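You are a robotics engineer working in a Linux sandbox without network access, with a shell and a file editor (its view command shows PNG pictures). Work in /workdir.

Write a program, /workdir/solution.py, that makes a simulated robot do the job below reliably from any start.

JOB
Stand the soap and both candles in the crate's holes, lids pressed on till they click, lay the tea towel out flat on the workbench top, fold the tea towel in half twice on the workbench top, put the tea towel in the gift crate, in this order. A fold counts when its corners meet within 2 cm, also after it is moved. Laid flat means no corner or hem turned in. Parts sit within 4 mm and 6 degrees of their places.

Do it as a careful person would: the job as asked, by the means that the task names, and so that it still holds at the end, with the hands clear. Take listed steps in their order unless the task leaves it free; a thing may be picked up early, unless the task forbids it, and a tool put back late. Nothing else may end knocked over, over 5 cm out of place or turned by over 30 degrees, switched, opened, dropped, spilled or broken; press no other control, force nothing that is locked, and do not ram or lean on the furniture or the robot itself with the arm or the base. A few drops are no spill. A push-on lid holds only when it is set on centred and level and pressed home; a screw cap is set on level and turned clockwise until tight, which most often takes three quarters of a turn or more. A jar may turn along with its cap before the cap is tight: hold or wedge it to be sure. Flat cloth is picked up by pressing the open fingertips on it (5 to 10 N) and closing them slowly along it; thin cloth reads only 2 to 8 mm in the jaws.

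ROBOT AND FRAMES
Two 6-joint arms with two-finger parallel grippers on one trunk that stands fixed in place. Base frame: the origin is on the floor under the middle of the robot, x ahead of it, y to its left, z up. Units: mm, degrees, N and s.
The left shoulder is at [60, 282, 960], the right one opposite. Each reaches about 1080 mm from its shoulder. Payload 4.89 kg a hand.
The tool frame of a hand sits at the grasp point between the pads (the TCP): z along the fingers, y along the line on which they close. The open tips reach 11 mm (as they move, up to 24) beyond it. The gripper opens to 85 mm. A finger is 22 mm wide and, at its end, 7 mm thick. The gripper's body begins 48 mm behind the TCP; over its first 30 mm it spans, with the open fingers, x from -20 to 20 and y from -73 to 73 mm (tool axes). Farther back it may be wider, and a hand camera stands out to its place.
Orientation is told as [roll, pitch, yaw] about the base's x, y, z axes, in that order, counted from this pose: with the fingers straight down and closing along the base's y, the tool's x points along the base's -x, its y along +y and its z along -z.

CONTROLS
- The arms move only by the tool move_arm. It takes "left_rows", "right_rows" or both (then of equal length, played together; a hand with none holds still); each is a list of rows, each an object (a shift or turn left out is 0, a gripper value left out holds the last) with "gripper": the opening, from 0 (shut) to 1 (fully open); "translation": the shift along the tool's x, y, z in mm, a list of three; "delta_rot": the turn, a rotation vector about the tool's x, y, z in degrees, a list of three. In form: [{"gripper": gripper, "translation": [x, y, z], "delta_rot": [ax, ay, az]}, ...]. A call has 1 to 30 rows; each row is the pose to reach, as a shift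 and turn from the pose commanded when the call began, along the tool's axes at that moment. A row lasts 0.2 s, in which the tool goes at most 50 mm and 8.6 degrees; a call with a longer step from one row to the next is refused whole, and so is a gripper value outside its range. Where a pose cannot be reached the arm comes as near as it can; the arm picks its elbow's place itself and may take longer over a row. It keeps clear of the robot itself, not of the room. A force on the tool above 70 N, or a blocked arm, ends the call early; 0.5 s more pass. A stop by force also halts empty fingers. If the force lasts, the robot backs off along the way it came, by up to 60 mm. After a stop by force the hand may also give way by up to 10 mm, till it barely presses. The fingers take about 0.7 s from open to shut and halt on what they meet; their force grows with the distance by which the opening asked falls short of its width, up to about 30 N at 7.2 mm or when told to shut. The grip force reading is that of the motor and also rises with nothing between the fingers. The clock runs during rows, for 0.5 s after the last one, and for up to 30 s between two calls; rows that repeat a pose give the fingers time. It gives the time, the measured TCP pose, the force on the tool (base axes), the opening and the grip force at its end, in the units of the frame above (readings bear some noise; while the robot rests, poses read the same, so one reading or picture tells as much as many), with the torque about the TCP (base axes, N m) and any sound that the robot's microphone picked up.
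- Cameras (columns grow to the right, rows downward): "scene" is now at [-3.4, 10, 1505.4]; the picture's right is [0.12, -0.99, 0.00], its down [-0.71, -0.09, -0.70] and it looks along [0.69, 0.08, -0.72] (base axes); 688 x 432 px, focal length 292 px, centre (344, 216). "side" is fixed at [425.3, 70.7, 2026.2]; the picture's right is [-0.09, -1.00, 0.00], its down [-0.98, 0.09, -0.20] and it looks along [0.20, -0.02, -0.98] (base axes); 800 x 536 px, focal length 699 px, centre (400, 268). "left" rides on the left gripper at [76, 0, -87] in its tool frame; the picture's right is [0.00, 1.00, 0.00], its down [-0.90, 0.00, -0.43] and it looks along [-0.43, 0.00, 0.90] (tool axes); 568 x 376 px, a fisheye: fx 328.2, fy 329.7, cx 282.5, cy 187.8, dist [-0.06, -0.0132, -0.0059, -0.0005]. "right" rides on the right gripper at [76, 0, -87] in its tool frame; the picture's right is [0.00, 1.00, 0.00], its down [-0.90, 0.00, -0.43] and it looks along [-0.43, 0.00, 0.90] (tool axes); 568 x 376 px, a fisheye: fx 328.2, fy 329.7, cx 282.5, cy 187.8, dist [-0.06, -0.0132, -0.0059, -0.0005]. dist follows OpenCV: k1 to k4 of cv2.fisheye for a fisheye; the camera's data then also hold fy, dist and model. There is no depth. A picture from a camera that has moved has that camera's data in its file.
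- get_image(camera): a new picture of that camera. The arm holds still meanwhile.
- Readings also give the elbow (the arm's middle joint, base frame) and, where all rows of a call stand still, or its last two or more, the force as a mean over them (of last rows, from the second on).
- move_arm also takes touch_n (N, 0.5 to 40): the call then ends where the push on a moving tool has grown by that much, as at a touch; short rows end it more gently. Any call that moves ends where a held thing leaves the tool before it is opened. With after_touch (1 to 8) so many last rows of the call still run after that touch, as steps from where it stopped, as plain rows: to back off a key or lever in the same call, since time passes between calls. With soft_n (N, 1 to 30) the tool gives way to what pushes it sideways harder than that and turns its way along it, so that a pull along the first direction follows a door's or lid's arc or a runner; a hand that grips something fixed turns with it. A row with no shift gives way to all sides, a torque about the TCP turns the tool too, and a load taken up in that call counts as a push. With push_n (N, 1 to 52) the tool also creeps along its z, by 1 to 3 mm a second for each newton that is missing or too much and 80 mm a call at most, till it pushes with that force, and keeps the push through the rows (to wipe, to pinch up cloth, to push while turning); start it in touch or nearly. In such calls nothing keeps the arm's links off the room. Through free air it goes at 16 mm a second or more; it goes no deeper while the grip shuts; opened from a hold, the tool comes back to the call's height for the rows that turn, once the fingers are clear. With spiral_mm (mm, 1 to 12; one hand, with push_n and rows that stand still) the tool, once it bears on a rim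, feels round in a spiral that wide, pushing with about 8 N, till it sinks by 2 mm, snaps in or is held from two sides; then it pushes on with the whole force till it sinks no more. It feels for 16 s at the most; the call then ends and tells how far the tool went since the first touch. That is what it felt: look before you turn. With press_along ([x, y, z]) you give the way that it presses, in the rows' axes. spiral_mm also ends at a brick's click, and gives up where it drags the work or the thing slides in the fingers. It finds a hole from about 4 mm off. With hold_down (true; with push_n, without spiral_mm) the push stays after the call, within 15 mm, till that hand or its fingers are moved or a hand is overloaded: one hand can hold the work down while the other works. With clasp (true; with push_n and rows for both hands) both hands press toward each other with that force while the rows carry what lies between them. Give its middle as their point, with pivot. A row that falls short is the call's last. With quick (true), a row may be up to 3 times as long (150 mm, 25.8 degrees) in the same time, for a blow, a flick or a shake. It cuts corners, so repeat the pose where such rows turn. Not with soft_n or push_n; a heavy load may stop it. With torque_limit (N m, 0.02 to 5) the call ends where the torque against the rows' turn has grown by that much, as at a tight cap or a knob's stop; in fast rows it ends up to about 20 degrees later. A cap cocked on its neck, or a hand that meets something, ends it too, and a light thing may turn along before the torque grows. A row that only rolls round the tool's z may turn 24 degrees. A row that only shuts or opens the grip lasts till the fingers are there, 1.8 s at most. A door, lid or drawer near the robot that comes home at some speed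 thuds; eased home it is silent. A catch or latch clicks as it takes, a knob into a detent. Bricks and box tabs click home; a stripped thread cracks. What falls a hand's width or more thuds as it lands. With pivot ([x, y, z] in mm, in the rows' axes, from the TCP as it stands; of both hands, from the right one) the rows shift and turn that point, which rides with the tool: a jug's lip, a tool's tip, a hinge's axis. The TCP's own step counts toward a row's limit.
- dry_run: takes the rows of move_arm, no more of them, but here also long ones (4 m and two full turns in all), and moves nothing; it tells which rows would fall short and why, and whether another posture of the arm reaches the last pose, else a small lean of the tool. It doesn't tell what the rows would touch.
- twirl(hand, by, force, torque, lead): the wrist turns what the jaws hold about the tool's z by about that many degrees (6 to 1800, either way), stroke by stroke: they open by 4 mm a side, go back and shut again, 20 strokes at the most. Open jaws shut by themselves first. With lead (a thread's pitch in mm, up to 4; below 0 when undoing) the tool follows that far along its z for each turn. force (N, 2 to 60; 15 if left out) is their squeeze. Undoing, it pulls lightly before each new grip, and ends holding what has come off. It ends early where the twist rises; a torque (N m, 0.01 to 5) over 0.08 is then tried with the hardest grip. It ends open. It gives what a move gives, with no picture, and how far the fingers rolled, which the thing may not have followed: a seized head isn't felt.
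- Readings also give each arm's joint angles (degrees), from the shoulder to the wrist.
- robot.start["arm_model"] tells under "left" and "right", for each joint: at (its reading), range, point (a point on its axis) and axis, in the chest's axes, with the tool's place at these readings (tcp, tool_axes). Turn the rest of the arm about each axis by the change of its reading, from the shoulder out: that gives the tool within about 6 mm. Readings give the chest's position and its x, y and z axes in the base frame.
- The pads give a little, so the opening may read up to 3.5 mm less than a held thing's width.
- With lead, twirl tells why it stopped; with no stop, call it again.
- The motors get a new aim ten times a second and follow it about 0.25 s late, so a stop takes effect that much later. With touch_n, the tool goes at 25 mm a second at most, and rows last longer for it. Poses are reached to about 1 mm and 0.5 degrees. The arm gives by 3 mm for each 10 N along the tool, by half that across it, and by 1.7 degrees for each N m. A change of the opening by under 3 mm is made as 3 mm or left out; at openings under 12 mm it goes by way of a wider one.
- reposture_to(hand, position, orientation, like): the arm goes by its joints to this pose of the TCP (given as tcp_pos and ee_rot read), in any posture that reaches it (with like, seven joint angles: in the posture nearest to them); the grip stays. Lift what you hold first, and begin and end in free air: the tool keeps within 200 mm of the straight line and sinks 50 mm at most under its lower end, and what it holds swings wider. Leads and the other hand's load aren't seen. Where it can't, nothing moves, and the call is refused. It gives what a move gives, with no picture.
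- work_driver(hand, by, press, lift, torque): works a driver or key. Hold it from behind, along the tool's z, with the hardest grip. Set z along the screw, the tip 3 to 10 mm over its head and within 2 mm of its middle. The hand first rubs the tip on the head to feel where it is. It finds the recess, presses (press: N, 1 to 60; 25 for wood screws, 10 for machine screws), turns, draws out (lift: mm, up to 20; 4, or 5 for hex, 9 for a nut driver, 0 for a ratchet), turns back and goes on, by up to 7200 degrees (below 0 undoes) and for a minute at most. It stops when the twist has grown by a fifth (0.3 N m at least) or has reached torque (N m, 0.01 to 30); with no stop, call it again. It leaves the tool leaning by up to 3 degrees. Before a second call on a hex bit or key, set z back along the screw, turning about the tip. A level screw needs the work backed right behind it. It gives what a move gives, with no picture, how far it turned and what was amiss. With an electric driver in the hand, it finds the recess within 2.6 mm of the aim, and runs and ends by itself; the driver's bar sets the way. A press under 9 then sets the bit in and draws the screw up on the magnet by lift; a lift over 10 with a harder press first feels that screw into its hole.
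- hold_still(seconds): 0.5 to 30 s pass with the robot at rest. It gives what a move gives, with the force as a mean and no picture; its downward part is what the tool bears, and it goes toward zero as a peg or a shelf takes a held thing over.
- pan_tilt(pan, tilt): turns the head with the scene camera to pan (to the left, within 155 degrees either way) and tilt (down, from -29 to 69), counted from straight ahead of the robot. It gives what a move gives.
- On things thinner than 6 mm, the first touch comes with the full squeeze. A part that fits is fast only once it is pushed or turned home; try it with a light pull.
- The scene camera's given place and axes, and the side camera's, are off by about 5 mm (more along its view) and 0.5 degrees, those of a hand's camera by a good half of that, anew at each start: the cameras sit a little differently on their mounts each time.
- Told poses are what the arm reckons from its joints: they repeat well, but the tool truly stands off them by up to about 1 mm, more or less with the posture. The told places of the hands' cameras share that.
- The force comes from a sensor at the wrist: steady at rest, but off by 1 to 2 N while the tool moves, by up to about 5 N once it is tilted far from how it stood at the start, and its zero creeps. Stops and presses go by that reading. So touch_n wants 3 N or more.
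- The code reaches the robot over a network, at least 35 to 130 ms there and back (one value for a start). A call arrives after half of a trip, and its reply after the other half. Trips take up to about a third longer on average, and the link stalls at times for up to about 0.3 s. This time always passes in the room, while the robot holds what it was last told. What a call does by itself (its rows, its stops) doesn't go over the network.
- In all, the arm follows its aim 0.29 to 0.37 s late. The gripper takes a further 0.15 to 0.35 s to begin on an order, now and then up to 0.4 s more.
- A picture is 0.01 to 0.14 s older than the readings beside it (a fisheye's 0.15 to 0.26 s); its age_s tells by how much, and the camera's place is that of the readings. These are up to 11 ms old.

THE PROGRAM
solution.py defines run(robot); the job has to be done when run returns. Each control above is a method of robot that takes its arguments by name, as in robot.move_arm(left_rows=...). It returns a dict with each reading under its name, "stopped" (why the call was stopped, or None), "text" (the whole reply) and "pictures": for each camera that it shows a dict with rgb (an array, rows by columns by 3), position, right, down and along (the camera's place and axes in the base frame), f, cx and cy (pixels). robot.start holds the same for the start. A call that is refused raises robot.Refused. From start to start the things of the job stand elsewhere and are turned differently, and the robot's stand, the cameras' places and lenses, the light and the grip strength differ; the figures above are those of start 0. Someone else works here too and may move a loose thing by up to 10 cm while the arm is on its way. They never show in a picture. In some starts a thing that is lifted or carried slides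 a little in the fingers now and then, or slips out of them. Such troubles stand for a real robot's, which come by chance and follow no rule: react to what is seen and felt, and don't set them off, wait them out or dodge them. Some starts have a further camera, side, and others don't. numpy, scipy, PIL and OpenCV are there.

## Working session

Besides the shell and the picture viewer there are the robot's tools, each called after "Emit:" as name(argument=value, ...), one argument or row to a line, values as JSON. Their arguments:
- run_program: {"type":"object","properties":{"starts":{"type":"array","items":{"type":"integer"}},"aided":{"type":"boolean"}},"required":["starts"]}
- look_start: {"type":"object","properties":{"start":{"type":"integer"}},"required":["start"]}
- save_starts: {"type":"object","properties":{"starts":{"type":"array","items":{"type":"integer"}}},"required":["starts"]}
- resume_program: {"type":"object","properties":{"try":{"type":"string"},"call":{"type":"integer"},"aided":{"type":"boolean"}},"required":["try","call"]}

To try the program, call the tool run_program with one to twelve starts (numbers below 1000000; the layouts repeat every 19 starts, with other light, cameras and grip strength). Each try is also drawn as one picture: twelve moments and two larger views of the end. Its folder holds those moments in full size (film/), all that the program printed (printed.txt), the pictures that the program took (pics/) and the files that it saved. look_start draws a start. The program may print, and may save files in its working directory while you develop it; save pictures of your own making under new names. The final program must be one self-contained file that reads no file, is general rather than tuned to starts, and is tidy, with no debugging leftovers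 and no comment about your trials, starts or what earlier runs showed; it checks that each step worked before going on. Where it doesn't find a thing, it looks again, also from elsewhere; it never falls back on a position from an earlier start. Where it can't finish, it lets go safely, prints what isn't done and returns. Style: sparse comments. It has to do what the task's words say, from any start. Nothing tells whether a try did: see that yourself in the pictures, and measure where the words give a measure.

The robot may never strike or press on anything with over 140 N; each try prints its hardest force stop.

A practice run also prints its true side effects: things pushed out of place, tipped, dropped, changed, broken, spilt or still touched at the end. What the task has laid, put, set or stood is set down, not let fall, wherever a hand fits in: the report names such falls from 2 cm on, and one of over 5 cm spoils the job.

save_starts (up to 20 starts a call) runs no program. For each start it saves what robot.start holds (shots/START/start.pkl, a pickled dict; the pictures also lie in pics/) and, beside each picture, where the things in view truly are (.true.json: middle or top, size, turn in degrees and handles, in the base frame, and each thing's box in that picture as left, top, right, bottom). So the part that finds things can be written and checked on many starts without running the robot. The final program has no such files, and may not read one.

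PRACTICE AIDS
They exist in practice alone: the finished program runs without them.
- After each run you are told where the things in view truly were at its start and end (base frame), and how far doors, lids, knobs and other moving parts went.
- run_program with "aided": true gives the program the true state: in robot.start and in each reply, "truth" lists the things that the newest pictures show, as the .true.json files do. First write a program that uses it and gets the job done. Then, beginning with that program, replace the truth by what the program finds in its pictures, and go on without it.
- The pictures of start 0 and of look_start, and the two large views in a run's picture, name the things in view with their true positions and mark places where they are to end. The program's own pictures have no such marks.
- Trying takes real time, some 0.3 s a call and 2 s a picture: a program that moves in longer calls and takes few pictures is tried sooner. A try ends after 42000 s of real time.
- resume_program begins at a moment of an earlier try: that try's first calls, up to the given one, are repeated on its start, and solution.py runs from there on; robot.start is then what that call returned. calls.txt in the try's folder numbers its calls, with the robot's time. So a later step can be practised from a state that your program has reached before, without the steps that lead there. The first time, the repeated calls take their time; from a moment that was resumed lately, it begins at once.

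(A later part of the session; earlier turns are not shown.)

```bash
cd /workdir; cat src/f_cloth.py
```

```text
# ---------------------------------------------------------------- seeing the towel

TOWEL_LONG, TOWEL_SHORT = 478.0, 326.0
STRIPES = (17.5, 31.5)
HEART = np.array([49.0, 64.0])


class Corner:
    """A point of the outline. At a true corner, hem and edge lead along the short and the long side, straight for a run."""

    def __init__(self, tip, inward, hem=None, edge=None, run=0.0):
        self.tip, self.inward, self.hem, self.edge = tip, inward, hem, edge
        self.true, self.run = hem is not None, run

    def pinches(self):
        """The ways to pinch it, the better one first: the spot, where the cloth leads from it, and the opening."""
        across = [(self.tip + 38 * self.inward, self.inward, 55.0)]
        return [(self.tip + 18 * self.edge + 31 * self.hem, self.edge, 42.0)] + across if self.true else across


class Cloth:
    """The towel as one picture shows it on the bench."""

    def __init__(self, shot, bench):
        self.extent = (bench.front - 30, bench.right - 20), (bench.back, bench.left - 180), bench.top + 1
        view = self.view = TopView(shot, *self.extent)
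        lean = (shot.origin[0] - view.x) / (shot.origin[2] - view.z)
        past_ledge = view.x + np.maximum(85 * lean, 115 * lean)
        self.seen = (view.seen & (view.x > bench.front + 5) & (view.y > bench.right + 4)
                     & (past_ledge < bench.ledge - 3) & (view.x < bench.back - 35))
        logs = view.logs(0.9)
        r, g, b = np.moveaxis(logs, -1, 0)
        self.light = logs.mean(2)
        self.mask = self.segment(g - b, r - g)
        self.found = self.mask is not None
        self.outline, self.corners = np.zeros((0, 2)), []
        if not self.found:
            return
        self.red = (r - g) - np.median((r - g)[self.mask])
        self.area = float((self.mask & self.seen).sum())
        self.points = view.place(np.argwhere(self.mask)[::7])
        self.middle = self.points.mean(0)
        contour = max(cv2.findContours(self.mask.astype(np.uint8), cv2.RETR_EXTERNAL, cv2.CHAIN_APPROX_NONE)[0],
                      key=len)[:, 0, ::-1]
        self.trace(view.place(contour))
        self.corners = self.find_corners()

    def segment(self, yellow, red):
        """The towel is less yellow than the wood, and is known by its red print or, without that, as the palest patch."""
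        if self.seen.sum() < 3000:
            return None
        lit = opened(self.seen & (self.light > np.median(self.light[self.seen]) - 0.9), 1)
        smooth = cv2.medianBlur(yellow, 5)
        ink = cv2.morphologyEx(np.where(lit, red - yellow, np.float32(9)), cv2.MORPH_TOPHAT, disc(12))
        printed = opened(~grown(~lit, 2) & (ink > 0.2), 1)
        if self.view.shot.hand is None:
            printed |= opened(lit & (smooth < np.percentile(smooth[lit], 8)), 4)
        elif printed.sum() < 600:
            patches = cv2.dilate(np.where(lit, smooth, np.float32(9)), disc(10))
            if patches.min() < np.percentile(smooth[lit], 75) - 0.2:
                printed = grown(patches < patches.min() + 0.04, 6)
        if printed.sum() < 100:
            return None
        beside = lit & grown(printed, 4)
        tan = smooth - local_mean(smooth, beside, 40)
        pale = opened(lit & (tan < 0.025), 2)
        seeds = 1 * ndimage.binary_propagation(pale & beside, mask=pale) + 2 * opened(lit & (tan > 0.17), 1)
        relief = np.where(lit, 60 + 400 * tan.clip(-0.1, 0.4), 255).astype(np.uint8)
        mask = lit & (cv2.watershed(np.dstack([relief] * 3), np.where(lit, seeds, 3).astype(np.int32)) == 1)
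        for _ in range(2):
            core, wood = opened(mask, 3), lit & ~grown(opened(mask, 2), 4)
            if not core.any() or not wood.any():
                return None
            mask = lit & (yellow < 0.5 * (local_mean(yellow, core, 20) + local_mean(yellow, wood, 14)))
        mask = opened(closed(mask | printed, 2), 1)
        labels, _ = ndimage.label(mask | closed(opened(mask, 3), 24) & ~self.seen)
        mask = ndimage.binary_fill_holes(labels == np.argmax(np.bincount(labels[printed])))
        return mask if mask.sum() > 1500 else None

    def trace(self, contour):
        """Keeps the outline with a point every millimetre, and which of it is really seen."""
        smooth = ndimage.gaussian_filter1d(contour, 1.0, axis=0, mode="wrap")
        loop = np.vstack([smooth, smooth[:1]])
        run = np.concatenate([[0], np.cumsum(np.linalg.norm(np.diff(loop, axis=0), axis=1))])
        self.outline = np.column_stack([np.interp(np.arange(0, run[-1], 1.0), run, loop[:, k]) for k in (0, 1)])
        self.real = self.view.sample(grown(~self.seen, 2), self.outline) < 0.5

    def print_middle(self):
        return self.view.place(np.argwhere(self.mask & (self.red > 0.5 * self.red[self.mask].max())).mean(0))

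    def covers(self, xy):
        return self.view.sample(self.mask, xy) > 0.5

    def along(self, i, first, last):
        return (i + np.arange(first, last, 1 if last > first else -1)) % len(self.outline)

    def straight_run(self, i, way):
        """How far the outline goes on from its point i without a kink or bend."""
        path = self.outline[self.along(i, way * 6, way * min(640, len(self.outline) // 2))]
        if len(path) < 40:
            return 0.0
        steps = path[24:] - path[:-24]
        course = np.unwrap(np.arctan2(steps[:, 1], steps[:, 0]))
        kink = np.concatenate([np.zeros(min(16, len(course))), abs(course[16:] - course[:-16])])
        bad = (abs(course - np.median(course[:40])) > 0.5) | (kink > 0.33)
        return dist(self.outline[i], path[(np.argmax(bad) if bad.any() else len(course) - 1) + 16])

    def stripe_score(self, tip, hem, edge):
        across = normal(hem) * np.sign(normal(hem) @ edge)
        offsets = np.arange(0, 46.0)
        skew = edge / max(edge @ across, 0.5)
        grid = tip + offsets[:, None, None] * skew + np.arange(5, 26.0, 2)[None, :, None] * hem
        profile = self.view.sample(np.where(self.mask, self.red, 0), grid).mean(1)
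        best = 0.0
        for shift in np.arange(-4, 4.1, 1.0):
            for scale in (0.85, 1.0, 1.12):
                first, second, between, rim = np.interp(
                    shift + scale * np.array([*STRIPES, np.mean(STRIPES), 8.0]), offsets, profile)
                best = max(best, min(first, second) - max(between, rim))
        return best

    def find_corners(self):
        p = self.outline
        if len(p) < 150:
            return []
        a, b = np.roll(p, 20, 0) - p, np.roll(p, -20, 0) - p
        angle = np.degrees(abs(np.arctan2(a[:, 0] * b[:, 1] - a[:, 1] * b[:, 0], (a * b).sum(1))))
        angle[~self.covers(p + 0.3 * (a + b))] = 180
        corners = []
        for i in np.flatnonzero((angle < 125) & (angle == ndimage.minimum_filter1d(angle, 41, mode="wrap"))):
            if not self.real[self.along(i, -26, 26)].all():
                continue
            sides = []
            for way in (1, -1):
                run = self.straight_run(i, way)
                middle, d = fit_line(p[self.along(i, way * 6, way * int(np.clip(run - 15, 28, 60)))])
                sides.append((middle, d * np.sign(d @ (middle - p[i])), run))
            (m1, d1, run1), (m2, d2, run2) = sides
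            corner = Corner(p[i], unit(d1 + d2))
            if abs(d1 @ d2) < 0.45 and dist(crossing(m1, d1, m2, d2), p[i]) < 8:
                tip = crossing(m1, d1, m2, d2)
                one, two = self.stripe_score(tip, d1, d2), self.stripe_score(tip, d2, d1)
                if max(one, two) > 0.08:
                    corner = Corner(tip, unit(d1 + d2), *((d1, d2) if one > two else (d2, d1)), min(run1, run2, 120))
            corners.append(corner)
        return corners

    def end_toward(self, way, within=15):
        """The corner, or else the point of the outline, that lies farthest in a direction."""
        tip = self.outline[np.argmax(np.where(self.real, self.outline @ way, -1e9))]
        return self.corner_near(tip, within)

    def corner_near(self, xy, within):
        """The nearest true corner, or else the nearest point of the outline."""
        near = [c for c in self.corners if c.true and dist(c.tip, xy) < within]
        tip = self.outline[np.argmin(np.linalg.norm(self.outline - xy, axis=1))]
        return min(near, key=lambda c: dist(c.tip, xy), default=self.rim_at(tip))

    def rim_at(self, tip):
        return Corner(tip, unit((self.points[np.linalg.norm(self.points - tip, axis=1) < 55] - tip).sum(0)))

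    def edges_in(self, shot):
        """For the points of the outline that a later picture shows, whether there is still an edge, low or high."""
        out = normal((np.roll(self.outline, 5, 0) - np.roll(self.outline, -5, 0)).T).T
        out *= 1 if self.covers(self.outline - out).mean() > 0.5 else -1
        pairs = np.array([self.outline - out, self.outline + out])
        edge, shown = False, self.real & (pairs[1, :, 0] > self.view.low[0] + 33)
        for height in (0, 14):
            view = TopView(shot, *self.extent[:2], self.view.z + height)
            logs = view.logs(1.5)
            lit = view.seen & (logs[..., 1] > np.median(logs[..., 1][view.seen]) - 0.9)
            inside, outside = view.sample(logs[..., 1] - logs[..., 2], pairs)
            edge, shown = edge | (outside > inside + 0.07), shown & (view.sample(lit, pairs) > 0.99).all(0)
        return edge[shown]

    def creased(self):
        """Whether a dark line runs across it, as along a flap that has fallen back."""
        light = ndimage.gaussian_filter1d(self.view.logs(1.0)[..., 0], 2.5, axis=1)
        dark = cv2.morphologyEx(light, cv2.MORPH_BLACKHAT, np.ones((11, 1), np.uint8))
        plain = ~(grown(self.red > 0.1, 7) | grown(~(self.mask & self.seen), 14))
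        lines = (dark * plain).max(0)[plain.sum(0) > 60]
        LOG("creased", 1000 * np.percentile(lines, 60) if len(lines) else None)
        return len(lines) > 0 and np.percentile(lines, 60) > 0.035

    def reaches_back(self, x, y, width):
        """Whether its back edge runs level and beyond x, wherever it is seen over that width about y."""
        rows = abs(self.view.x[:, 0] - x - 7) < 45
        clear = self.seen & (self.light > np.median(self.light[self.mask]) - 1.0)
        beyond = self.mask[rows][:, clear[rows].all(0) & (abs(self.view.y[0] - y) < width / 2)].sum(0) - 38
        LOG("open", len(beyond), np.percentile(beyond, [3, 97]) if len(beyond) else 0)
        return len(beyond) > 150 and max(0, np.percentile(beyond, 97) - 35) <= np.percentile(beyond, 3)

    def tips(self, y):
        """Where it reaches farthest to the front, on either side of y."""
        rim = self.outline[self.real]
        return {hand: rim[np.argmin(rim[:, 0] + 1000 * (SIDE[hand] * (rim[:, 1] - y) < 50))] for hand in HANDS}

    def upper_tip(self, tips):
        """Of two overlapping halves, the upper one's edge runs on past their notch as a faint dark line."""
        right, left = tips["right"], tips["left"]
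        rim = self.outline[(self.outline[:, 1] >= right[1]) & (self.outline[:, 1] <= left[1])
                           & (self.outline[:, 0] < max(right[0], left[0]) + 120)]
        notch = max(rim, key=lambda p: (p - right) @ normal(right - left), default=right)
        dark = cv2.morphologyEx(self.view.logs(1.0)[..., 0], cv2.MORPH_BLACKHAT, disc(5)).clip(0, 0.06)
        dark[grown(self.red > 0.1, 2) | grown(~(self.mask & self.seen), 4)] = 0

        def score(tip):
            ways = [heading(bearing(notch - tip) + turn) for turn in range(-14, 15, 2)]
            lines = [notch + off * normal(way) + np.arange(10, 150, 2)[:, None] * way for way in ways for off in range(-8, 9, 2)]
            return self.view.sample(dark, lines).mean(1).max() - 1e-4 * tip[0]

        return max(HANDS, key=lambda hand: score(tips[hand]))


class Frame:
    """The four straight sides that fit a cloth's outline; corners run front right, back right, back left, front left."""

    SIZES = (((317, 339), (469, 491)), ((324, 338), (235, 248)), ((158, 176), (235, 251)))
    BLUNT = (7.5, np.array([9, 9, 15, 15]), 9)

    def __init__(self, cloth):
        self.cloth = cloth
        seen = cloth.outline[cloth.real if cloth.real.sum() > 100 else slice(None)]
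        corners = cv2.boxPoints(cv2.minAreaRect(cloth.outline.astype(np.float32))).astype(float)
        corners = np.array(sorted(corners, key=lambda c: bearing(c - corners.mean(0))))
        for reach in (22, 9, 4):
            lines = []
            for a, b in zip(corners, np.roll(corners, -1, 0)):
                way = unit(b - a)
                near = seen[(abs((seen - a) @ normal(way)) < reach) & (abs((seen - (a + b) / 2) @ way) < dist(a, b) / 2 - 12)]
                lines.append(fit_line(near) if len(near) > 0.3 * dist(a, b) + 2 else (a, way))
            corners = np.array([crossing(*lines[k - 1], *lines[k]) for k in range(4)])
        self.corners = corners
        self.sides = np.linalg.norm(np.roll(corners, -1, 0) - corners, axis=1)
        self.skew = abs(dist(corners[0], corners[2]) - dist(corners[1], corners[3]))
        polygon = corners.astype(np.float32)
        self.stray = max(abs(cv2.pointPolygonTest(polygon, (float(x), float(y)), True)) for x, y in seen[::2])
        self.blunt = np.array([np.linalg.norm(seen - corner, axis=1).min() for corner in corners])

    def middle(self, side):
        """The middle of the right, back, left or front side."""
        return (self.corners[side] + self.corners[(side + 1) % 4]) / 2

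    def yaw(self):
        """Which way it runs from right to left, going by its sides."""
        return bearing(self.middle(1) - self.middle(3)) + 90

    def fits(self, folds, slack):
        least, most = np.tile(np.transpose(self.SIZES[folds]), 2)
        return (least - slack < self.sides).all() and (self.sides < most + slack).all()

    def ears(self):
        """Which corners are turned in, if it is otherwise about flat."""
        return set(np.flatnonzero(self.blunt > 7.5)) if self.fits(0, 70) and self.blunt.max() < 60 else set()

    def hearts(self):
        """For each corner, how far the heart that is printed by it lies from its place."""
        cloth = self.cloth
        ink = cv2.GaussianBlur(cloth.red * cloth.mask, (0, 0), 7)
        shifts = np.mgrid[-24:25, -15:16].reshape(2, -1).T
        offsets = []
        for k, corner in enumerate(self.corners):
            axes = np.array([unit(self.corners[other] - corner) for other in (k ^ 1, 3 - k)])
            strength = cloth.view.sample(ink, corner + (HEART + shifts) @ axes)
            offsets.append(np.linalg.norm(shifts[strength.argmax()]) if strength.max() > 0.4 * ink.max() else np.inf)
        return np.sort(offsets)

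    def shows(self, folds, slack=0.0):
        """Whether this is the towel folded that often, with no hem or corner turned in or standing out."""
        LOG("frame", self.corners[0] - [self.cloth.view.low[0] + 30, self.cloth.view.low[1] + 20], self.sides, "skew", self.skew, "stray", self.stray, "blunt", self.blunt, "hearts", self.hearts())
        return (self.fits(folds, slack) and (self.blunt < self.BLUNT[folds] + slack).all() and self.skew < 19 + 2.5 * slack
                and (self.stray < 7.5 + slack if folds == 0 else self.stray < 11 + slack and self.hearts()[1] < 12.5 + slack))


def hanging_end(shot, bench, grip):
    """The lowest point of the towel that hangs from a grip, seen against the wardrobe and the bench."""
    x, z = np.meshgrid(grip[0] + np.arange(-140, 140, 2.0), np.arange(bench.top + 6, grip[2] - 150, 2.0))
    points = np.dstack([x, np.full_like(x, grip[1]), z])
    uv = shot.pixels(points).astype(np.float32)
    ray = points - shot.origin
    reach = np.minimum((bench.right - 25 - grip[1]) / ray[..., 1], (bench.top - z) / np.minimum(ray[..., 2], -1e-6))
    behind = x + reach * ray[..., 0]
    seen = ((cv2.remap(shot.clear().astype(np.uint8), uv, None, cv2.INTER_NEAREST) > 0)
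            & (behind > bench.front) & (behind < bench.ledge))
    _, g, b = np.moveaxis(np.log(cv2.blur(cv2.remap(shot.rgb, uv, None, cv2.INTER_LINEAR), (3, 3)) + 6.0), -1, 0)
    if seen.sum() < 3000:
        return None
    white, wood = np.percentile((g - b)[seen], [1.5, 70])
    labels, count = ndimage.label(opened(seen & (g - b < white + 0.45 * (wood - white)), 1))
    if not count or wood - white < 0.12:
        return None
    towel = points[labels == 1 + np.argmax(np.bincount(labels.ravel())[1:])]
    return towel[np.argmin(towel[:, 2])]
```

```bash
cd /workdir; cat src/g_towel.py
```

```text
# ---------------------------------------------------------------- handling the towel

class ClothHands:
    """Pinches up the towel, carries it and sets it down."""

    def __init__(self, arms, packer):
        self.arms, self.packer, self.bench = arms, packer, arms.bench
        self.held = {}

    def left_end(self):
        return min(self.packer.crate.rim()[0][:, 1].min(), self.bench.right + 700)

    def cloth_in(self, shot):
        if shot is None:
            return None
        rim = self.packer.crate.box((0, 0), (160, 160), 0).rim(40)[0]
        shot.hide([at(xy, z) for xy in rim for z in (BENCH_TOP, Crate.RIM + 5)])
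        for part in self.packer.packed():
            shot.hide(part.hull())
        cloth = Cloth(shot, self.bench)
        return cloth if cloth.found else None

    def see(self, hand, xy, away, yaw=0.0, spread=45):
        return self.cloth_in(self.arms.look(hand, at(xy, self.bench.top), away, yaw, spread, gap=0.0))

    def survey(self, *views):
        """Looks over the free part of the bench, and from other places if the towel is not seen."""
        front, right = self.bench.front, self.bench.right
        for hand, x, y, away in (*views, ("right", 176, self.left_end() - right - 290, 560), ("right", 176, 220, 480),
                                 ("left", 176, 480, 520)):
            self.packer.park(OTHER[hand])
            cloth = self.see(hand, (front + x, right + y), away, spread=15)
            if cloth:
                TW(self.arms, "survey", hand)
                return cloth
        raise Trouble("the towel was not found")

    def check_holds(self):
        if any(self.arms.gap(hand) < 1.0 for hand in self.held):
            raise Trouble("the towel slipped out")

    def gather(self, hands, force):
        """Presses the open fingertips on the cloth and slowly shuts them."""
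        arms = self.arms
        for _ in range(6):
            arms.call("move_arm", **{hand + "_rows": [{}] * 5 for hand in hands}, push_n=force)
            shares = [*np.linspace(1, 0, 2 + int(max(map(arms.gap, hands)) / 7))[1:], 0, 0]
            if not arms.fingers({hand: [share * arms.gap(hand) for share in shares] for hand in hands}, push_n=force):
                return
            LOG("cut", [arms.gap(hand) for hand in hands], arms.state["stopped"][:60])
        raise Trouble("the fingers did not get along the towel")

    def pinch_pose(self, hand, corner, widest):
        """The most upright pose that pinches a corner with both fingertips on the bench, its opening and its turn."""
        options, pinches = [], corner.pinches()
        for k, (xy, way, width) in enumerate(pinches):
            askew = range(-widest, widest + 1, 15) if k == len(pinches) - 1 else (0,)
            for turn, flip, pitch in itertools.product(askew, (0, 180), (0, 10, -10, 20, -20, 30, -30, 40, -40)):
                r = tool(bearing(way) + turn + flip, pitch)
                options.append((50 * k + abs(turn) + 0.2 * flip + 0.7 * abs(pitch),
                                tips_on(at(xy, self.bench.top + 3), r, width), r, width, turn + flip))
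        costs, p, r, widths, turns = map(np.array, zip(*sorted(options, key=lambda option: option[0])))
        room = np.minimum(*(self.arms.room(hand, p + lift * UP, r, self.arms.pose(OTHER[hand])) for lift in (-6, 60)))
        for k in np.flatnonzero(room > 12)[:6]:
            if self.arms.route({hand: (p[k] + 60 * UP, r[k])}) is not None:
                return p[k], r[k], widths[k], turns[k]
        return None

    def look_closer(self, hand, corner):
        """The corner as the hand sees it from right above; the same one, if that is no news."""
        cloth = self.cloth_in(self.arms.shot(hand))
        if cloth is None:
            return corner
        seen = cloth.corner_near(corner.tip, 25)
        LOG("take", hand, corner.tip - [self.bench.front, self.bench.right], corner.true, seen.true, seen.tip - corner.tip)
        if dist(seen.tip, corner.tip) > 30:
            raise Trouble("the towel is not where it was")
        if not seen.true or seen.inward @ corner.inward < 0.5:
            return corner
        return corner if corner.true and dist(seen.tip, corner.tip) < 3 and seen.edge @ corner.edge > 0.98 else seen

    def take(self, hand, corner, widest=45):
        """Pinches up a corner; tells whether there is room for that."""
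        arms = self.arms
        for attempt in range(4):
            pose = self.pinch_pose(hand, corner, widest)
            if pose is None:
                LOG("no pose", corner.tip - [self.bench.front, self.bench.right], corner.inward)
                return False
            p, r, width, turn = pose
            arms.travel({hand: (p + 60 * UP, r, width)}, settle=3)
            aimed, corner = corner, self.look_closer(hand, corner)
            if corner is not aimed and attempt < 2:
                continue
            arms.move({hand: (p + 6 * UP, r)}, step=15)
            self.gather([hand], 7 + attempt)
            LOG("pinched", hand, width, turn, round(angle_between(r, stood_up(r))), arms.gap(hand))
            if arms.gap(hand) >= 1.0:
                self.held[hand] = turn
                return True
            arms.rise(hand, 50)
        raise Trouble("the towel could not be pinched")

    def touch_poses(self, strokes):
        """For each hand the most upright turn in which its shut fingers can wipe from one point to another."""
        options = sorted((abs(pitch) + abs(roll) + 0.05 * abs(yaw), yaw, pitch, roll) for yaw in range(-90, 91, 30)
                         for pitch in (0, 10, 20, 30) for roll in (0, -15, 15, -30, 30))
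        r = np.array([tool(0, pitch, roll) @ turned(UP, -yaw) for _, yaw, pitch, roll in options])
        for inward in (0, 30, 60):
            paths = {hand: np.array([[tips_on(at(xy - [0, SIDE[hand] * inward], self.bench.top + z), each, 0.0) for each in r]
                                     for xy, z in ((start, 50), (start, 0), (end, 0), (end, 50))])
                     for hand, (start, end) in strokes.items()}
            fitting = {hand: np.flatnonzero(np.min([self.arms.room(hand, p, r) for p in path], axis=0) > 10)[:25]
                       for hand, path in paths.items()}
            for picks in sorted(itertools.product(*fitting.values()), key=sum):
                steps = [{hand: (paths[hand][i, k], r[k], 0.0) for hand, k in zip(strokes, picks)} for i in range(4)]
                if min(map(self.arms.clearance, steps)) > 10:
                    return steps
        raise Trouble("there is no room to smooth the towel")

    def wipe(self, strokes, force=5.0):
        """Sets the fingertips on the cloth and draws it along."""
        arms = self.arms
        above, start, end, _ = self.touch_poses(strokes)
        arms.travel(above, settle=2)
        arms.move({hand: (p + 5 * UP, r) for hand, (p, r, _) in start.items()}, step=15)
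        arms.fingers({hand: [0.0] * 5 for hand in strokes}, push_n=force)
        rows = arms.plan([{hand: (arms.pos(hand) + end[hand][0] - start[hand][0], arms.rot(hand)) for hand in strokes}], 6)
        arms.play(rows + rows[-1:] * 2, push_n=force)
        LOG("wiped", [(arms.pos(h) - end[h][0]).round(1).tolist() for h in strokes], [arms.force(h).round().tolist() for h in strokes])
        arms.move({hand: (arms.pos(hand) + 45 * UP, arms.rot(hand)) for hand in strokes}, step=15)

    def draw_back(self, cloth, back, *views):
        """Draws a towel that hangs over the front by its back corners, till they are that far in; gives it as seen then."""
        front = self.bench.front
        for _ in range(3):
            if (cloth.outline[:, 0] < front + 8).sum() < 30 or cloth.outline[:, 0].max() > front + back + 8:
                break
            strokes = {}
            for hand in HANDS:
                end = cloth.end_toward(heading(45 * SIDE[hand]))
                half = cloth.outline[SIDE[hand] * (cloth.outline[:, 1] - cloth.middle[1]) > 80]
                start = end.tip + 32 * end.inward
                strokes[hand] = start, start + [front + back - half[:, 0].max(initial=end.tip[0]), 4 * SIDE[hand]]
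            LOG("draw back", *[np.array(s) - [self.bench.front, self.bench.right] for s in strokes.values()])
            self.wipe(strokes)
            cloth = self.survey(*views)
        return cloth

    def grip(self, hand):
        return self.arms.pos(hand) + GRIP * self.arms.rot(hand)[:, 2]

    def holding(self, hand, point, inward, dip):
        """The pose that has the pinch at a point, with the held corner's cloth leading inward and dipping."""
        r = turned(at(normal(heading(inward)), 0), dip) @ tool(inward + self.held[hand])
        return np.asarray(point, float) - GRIP * r[:, 2], r

    def carry(self, waypoints, step=25.0, free_end=True, settle=0):
        arms = self.arms
        rows = arms.bend(arms.plan(waypoints, step, 7.0), free_end)
        if rows is None:
            raise Trouble("there is no room to carry the towel")
        rows = arms.plan(rows, 1.5 * step, 8.0)
        stopped = arms.play(rows + rows[-1:] * settle)
        if stopped:
            raise Trouble(stopped)
        self.check_holds()

    def both(self, x, y, height, span):
        """Both pinches in a line, with its middle at y."""
        return {hand: self.holding(hand, [x, y + SIDE[hand] * span / 2, self.bench.top + height], -SIDE[hand] * 90, 10)
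                for hand in HANDS}

    def shake(self, aside):
        """Shakes the hanging towel up and down, and then to one side and back."""
        poses = {hand: self.arms.pose(hand) for hand in self.held}
        for share in (1.0, 0.7, 0.4):
            rows = [{hand: (p + share * shift, r) for hand, (p, r) in poses.items()}
                    for shift in [40 * UP, -40 * UP] * 2 + [at(aside, 0), 0] * 3 + [0] * 5]
            if self.arms.is_clear(rows, 8.0):
                self.arms.play(rows, quick=True)
                break
            LOG("no shake")
        self.check_holds()

    def put_down(self, *hands):
        """Lowers what the hands hold onto the bench, well away from its front edge, and lets go."""
        arms, bench = self.arms, self.bench
        for hand in hands:
            if arms.gap(hand) < 1.0 and hand in self.held:
                self.let_go(hand)
        hands = [hand for hand in hands if hand in self.held]
        if not hands:
            return
        grips = {hand: self.grip(hand) for hand in hands}
        if max(grip[2] for grip in grips.values()) > bench.top + 30:
            spots = {hand: [np.clip(grip[0], bench.front + 220, bench.front + 290),
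                            np.clip(grip[1], bench.right + 100, self.left_end() - 50)] for hand, grip in grips.items()}
            for high in (True, False):
                with contextlib.suppress(Trouble):
                    self.carry([{hand: (at(spots[hand], z) - GRIP * r[:, 2], r) for hand in hands
                                 for z, r in [(grips[hand][2], arms.rot(hand)) if high else
                                              (bench.top + 20, stood_up(arms.rot(hand)))]}])
        self.let_go(*hands)

    def let_go(self, *hands):
        self.arms.fingers({hand: [15.0, 30.0, 45.0, 45.0] for hand in hands})
        for hand in hands:
            self.held.pop(hand, None)
            self.arms.rise(hand, 80, 20)


class Spreader(ClothHands):
    """Lays the towel out flat, to the right of the crate."""

    afresh = 0
    doubled = None

    def take_any(self, cloth, attempt):
        """Gets the right hand on a true corner, or else on some end; draws the heap out if it lies too near the side."""
        corners = sorted((c for c in cloth.corners if c.true), key=lambda c: 0.1 * c.tip[0] - c.run)
        if attempt % 3 < 2 and any(self.take("right", corner, 90) for corner in corners[attempt % 3:] + corners[:1]):
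            return True
        rim = cloth.outline[cloth.real][::30]
        spots = [cloth.rim_at(tip) for tip in rim[np.argsort(-rim @ heading(90 + 25 * (attempt % 3)))][:8]]
        if cloth.middle[1] > self.bench.right + 200:
            return any(self.take("right", spot, 90) for spot in spots)
        for hand, spot in ((hand, spot) for hand in ("right", "left") for spot in spots):
            self.packer.park(OTHER[hand])
            if self.take(hand, spot, 90):
                r = self.arms.rot(hand)
                self.carry([{hand: (at(xy, self.bench.top + z) - GRIP * r[:, 2], r)} for xy, z in (
                    (self.grip(hand), 25), ([self.bench.front + 220, self.bench.right + 430], 25))], 20)
                self.let_go(hand)
                break
        return False

    def hang(self):
        """Hangs the towel from the right hand; gives how far it hangs down."""
        arms, bench = self.arms, self.bench
        arms.rise("right", 50, 20)
        top = np.array([bench.front + 175, bench.right + 330, bench.top + 570])
        half = at((self.grip("right") + top) / 2, bench.top + 240)
        self.carry([{"right": self.holding("right", point, 90, 40)} for point in (half, top)], 30)
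        self.shake((0, 110))
        for yaw, pitch in ((-88, 52), (-80, 52), (-88, 40), (-75, 40)):
            r = tool(yaw, pitch)
            p = at(top[:2] - 370 * heading(yaw), bench.top + 270) - r @ CAMERA_AT
            if arms.clearance({"left": (p, r)}) > 15 and arms.route({"left": (p, r)}) is not None:
                arms.travel({"left": (p, r, FULL_GAP)}, settle=4)
                end = hanging_end(arms.shot("left"), bench, top)
                TW(arms, "hang")
                LOG("end", None if end is None else end - [bench.front, bench.right, bench.top])
                self.packer.park("left")
                self.check_holds()
                if end is not None:
                    return top[2] - end[2]
        return TOWEL_LONG

    def trail(self, length):
        """Skims the hanging towel's lowest corner over the bench till it comes to lie open; gives that corner."""
        bench = self.bench
        x, first, last = bench.front + 175, self.left_end() - 70, bench.right + 130
        for inward in (90, 55, 125):
            for legs in ((first, 60), (first, 30)), ((last + 85, -55), (last, -115)):
                self.carry([{"right": self.holding("right", [x, y, bench.top + length + up], inward, 40)}
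                            for y, up in legs], 22, settle=4)
            TW(self.arms, "trail")
            cloth = self.see("left", (x, last + 150), 360)
            if cloth is None:
                raise Trouble("the towel's end was not found")
            end = cloth.end_toward(heading(90), 25)
            LOG("lowest", end.tip - [bench.front, bench.right], end.true, end.run)
            if end.true or inward == 125:
                return end
            self.packer.park("left")

    def take_diagonal(self):
        """From any hold of the right hand to a hand on each of two opposite corners."""
        for _ in range(3):
            length = self.hang()
            hand = "left" if length > 455 else "right"
            end = self.trail((length + 515) / 2 if hand == "left" else length)
            if hand == "right":
                self.packer.park("left")
                self.put_down("right")
            if not self.take(hand, end, 60):
                raise Trouble("there is no room to take the towel's end")
            if hand == "left":
                return
        raise Trouble("no corner of the towel was caught")

    def stretch(self):
        """Lifts both held corners and draws them apart till the cloth stays taut; gives the span."""
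        arms, bench = self.arms, self.bench
        span = np.clip(dist(*map(self.grip, HANDS)), 370, 410) - 20
        for hand in HANDS:
            if arms.pos(hand)[2] < bench.top + 60:
                arms.rise(hand, 40, 20)
        self.carry([self.both(bench.front + 170, bench.right + 200 + span / 2, 350, span)], settle=2)
        way, last = unit(self.grip("left") - self.grip("right")), 0.0
        for _ in range(4):
            p, r = arms.pose("left")
            taut = arms.move({"left": (p + (615 - dist(*map(self.grip, HANDS))) * way, r)}, step=4, touch_n=5)
            span = dist(*map(self.grip, HANDS))
            LOG("span", span, bool(taut), [arms.force(hand).round().tolist() for hand in HANDS], [arms.gap(h) for h in HANDS])
            if not taut:
                raise Trouble("the towel slipped out")
            arms.move({"left": (arms.pos("left") - 16 * way, r)})
            self.shake((-115, 0))
            if span < last + 8 or span > 520:
                break
            last = span
        return span

    def change_corner(self, span):
        """Lays the doubled towel down, and moves one hand on to the corner of its upper half."""
        front, y = self.bench.front, self.left_end() - 29 - max(span, 480) / 2
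        self.carry([self.both(front + x, y + aside, height, span - 18)
                    for x, aside, height in ((50, 60, 320), (60, 40, 240), (160, 0, 150), (300, 0, 60))], 22, settle=2)
        cloth = self.cloth_in(self.arms.shot("scene"))
        TW(self.arms, "laid")
        if cloth is None or not cloth.real.any():
            raise Trouble("the towel's corners were not seen")
        tips = cloth.tips(y)
        if dist(*tips.values()) > 390:
            raise Trouble("the towel shows a long edge")
        hand = cloth.upper_tip(tips)
        self.put_down(hand)
        cloth = self.see(hand, tips[hand] + [20, 0], 330)
        LOG("apex", hand, tips[hand] - [front, y])
        if cloth is None or not self.take(hand, cloth.corner_near(cloth.tips(y)[hand], 50)):
            raise Trouble("the towel's corner was not found")

    @staticmethod
    def long_edges(cloth):
        """The right and left corners of the long edges that lie open across the bench, at the front and at the back."""
        true = sorted((c for c in cloth.corners if c.run > 55), key=lambda c: c.tip[1])
        return {"front" if a.hem[0] > 0 else "back": (a, b) for a, b in itertools.combinations(true, 2)
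                if 370 < dist(a.tip, b.tip) < TOWEL_LONG + 12 and cloth.area > 0.4 * TOWEL_LONG * TOWEL_SHORT
                and min(a.edge @ unit(b.tip - a.tip), b.edge @ unit(a.tip - b.tip), a.hem @ b.hem, unit(b.tip - a.tip)[1]) > 0.7}

    def take_long_edge(self, right, left):
        if max(right.tip[0], left.tip[0]) > self.bench.front + 290:
            spots = {hand: c.tip + 35 * c.edge + 100 * c.hem for hand, c in zip(HANDS, (left, right))}
            self.wipe({hand: (xy, xy - [75, 0]) for hand, xy in spots.items()})
            right, left = self.long_edges(self.survey()).get("back", (right, left))
        if not (self.take("right", right, 15) and self.take("left", left, 15)):
            raise Trouble("there is no room to take the towel")

    def lay(self, span):
        """Skims the hanging towel toward the robot and lays it down; if it lies open, with the held edge over the front."""
        arms, front, y = self.arms, self.bench.front, self.left_end() - 300

        def draw(*points):
            self.carry([self.both(front + x, y, height, span - 9) for x, height in points], 18, settle=4)

        draw((345, 325), (345, 293))
        TW(arms, "before")
        draw((195, 245), (20, 50), (-36, 4))
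        cloth = self.cloth_in(arms.shot("scene"))
        TW(arms, "midlay")
        if cloth is None or not cloth.reaches_back(front + 225, y, span - 20):
            draw((0, 40), (90, 25))
            self.doubled = "front"
        arms.fingers({hand: [15.0, 30.0, 45.0, 45.0, 45.0] for hand in HANDS})
        self.held.clear()
        self.carry([{hand: (arms.pos(hand) + [-20, 0, 70], arms.rot(hand)) for hand in HANDS}], 20)

    def turn_over(self, span):
        """Lays the hanging towel away from the robot, so that a corner that was tucked under stands up at the front."""
        self.carry([self.both(self.bench.front + x, self.left_end() - 300, height, span - 9)
                    for x, height in ((30, 330), (40, 285), (170, 170), (315, 18))], 18, settle=4)
        self.let_go(*HANDS)
        self.doubled = "back"

    def brush(self, frame):
        """Flicks the turned-in corners outward with a fingertip just clear of the cloth, and presses them flat."""
        for k in frame.ears():
            hand, tip = "right" if k < 2 else "left", frame.corners[k]
            inward = unit(unit(frame.corners[k - 1] - tip) + unit(frame.corners[k - 3] - tip))
            self.packer.park(OTHER[hand])
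            with contextlib.suppress(Trouble):
                above, *stroke, away = self.touch_poses({hand: (tip + (2 * frame.blunt[k] + 35) * inward, tip + 14 * inward)})
                self.arms.travel(above, settle=2)
                self.arms.move(*({hand: (step[hand][0] + 9 * UP, step[hand][1])} for step in stroke), step=8, settle=2)
                TW(self.arms, "brushed", hand)
                self.arms.press(hand, 5)
                self.arms.move(away, step=15)
        return Frame(self.survey()) if frame.ears() else frame

    def open_out(self, diagonal, over=False):
        """From a hold of both hands, corner by corner till the towel can be laid open."""
        for _ in range(3):
            span = self.stretch()
            if span < 340:
                break
            if span < 490 and not diagonal:
                return self.turn_over(span) if over else self.lay(span)
            self.change_corner(min(span, 565))
            diagonal = False
        raise Trouble("the hands are not on a long edge")

    def spread(self):
        """Works on the towel till it is seen to lie flat; gives its frame."""
        again = 0
        while self.arms.state["t"] < TIME_LIMIT:
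            cloth, doubled, self.doubled = self.survey(), self.doubled, None
            try:
                frame = self.brush(Frame(self.draw_back(cloth, 345) if np.ptp(cloth.outline[:, 1]) > 340 else cloth))
                if frame.shows(0):
                    return frame
                edges = self.long_edges(frame.cloth)
                sides = [side for side in ("front", "back") if side in edges and side != doubled]
                if sides and again < 3 + (doubled == "back"):
                    over = "front" in sides and not doubled and bool(frame.ears() & {1, 2})
                    side, again = "front" if over else sides[again % len(sides)], again + 1
                    self.take_long_edge(*edges[side])
                    self.open_out(False, over)
                else:
                    self.afresh, again = self.afresh + 1, 0
                    if self.take_any(frame.cloth, self.afresh - 1):
                        self.take_diagonal()
                        self.open_out(True)
            except Trouble:
                TW(self.arms, "trouble")
                self.put_down(*self.held)
        raise Trouble("the towel could not be laid flat")
```

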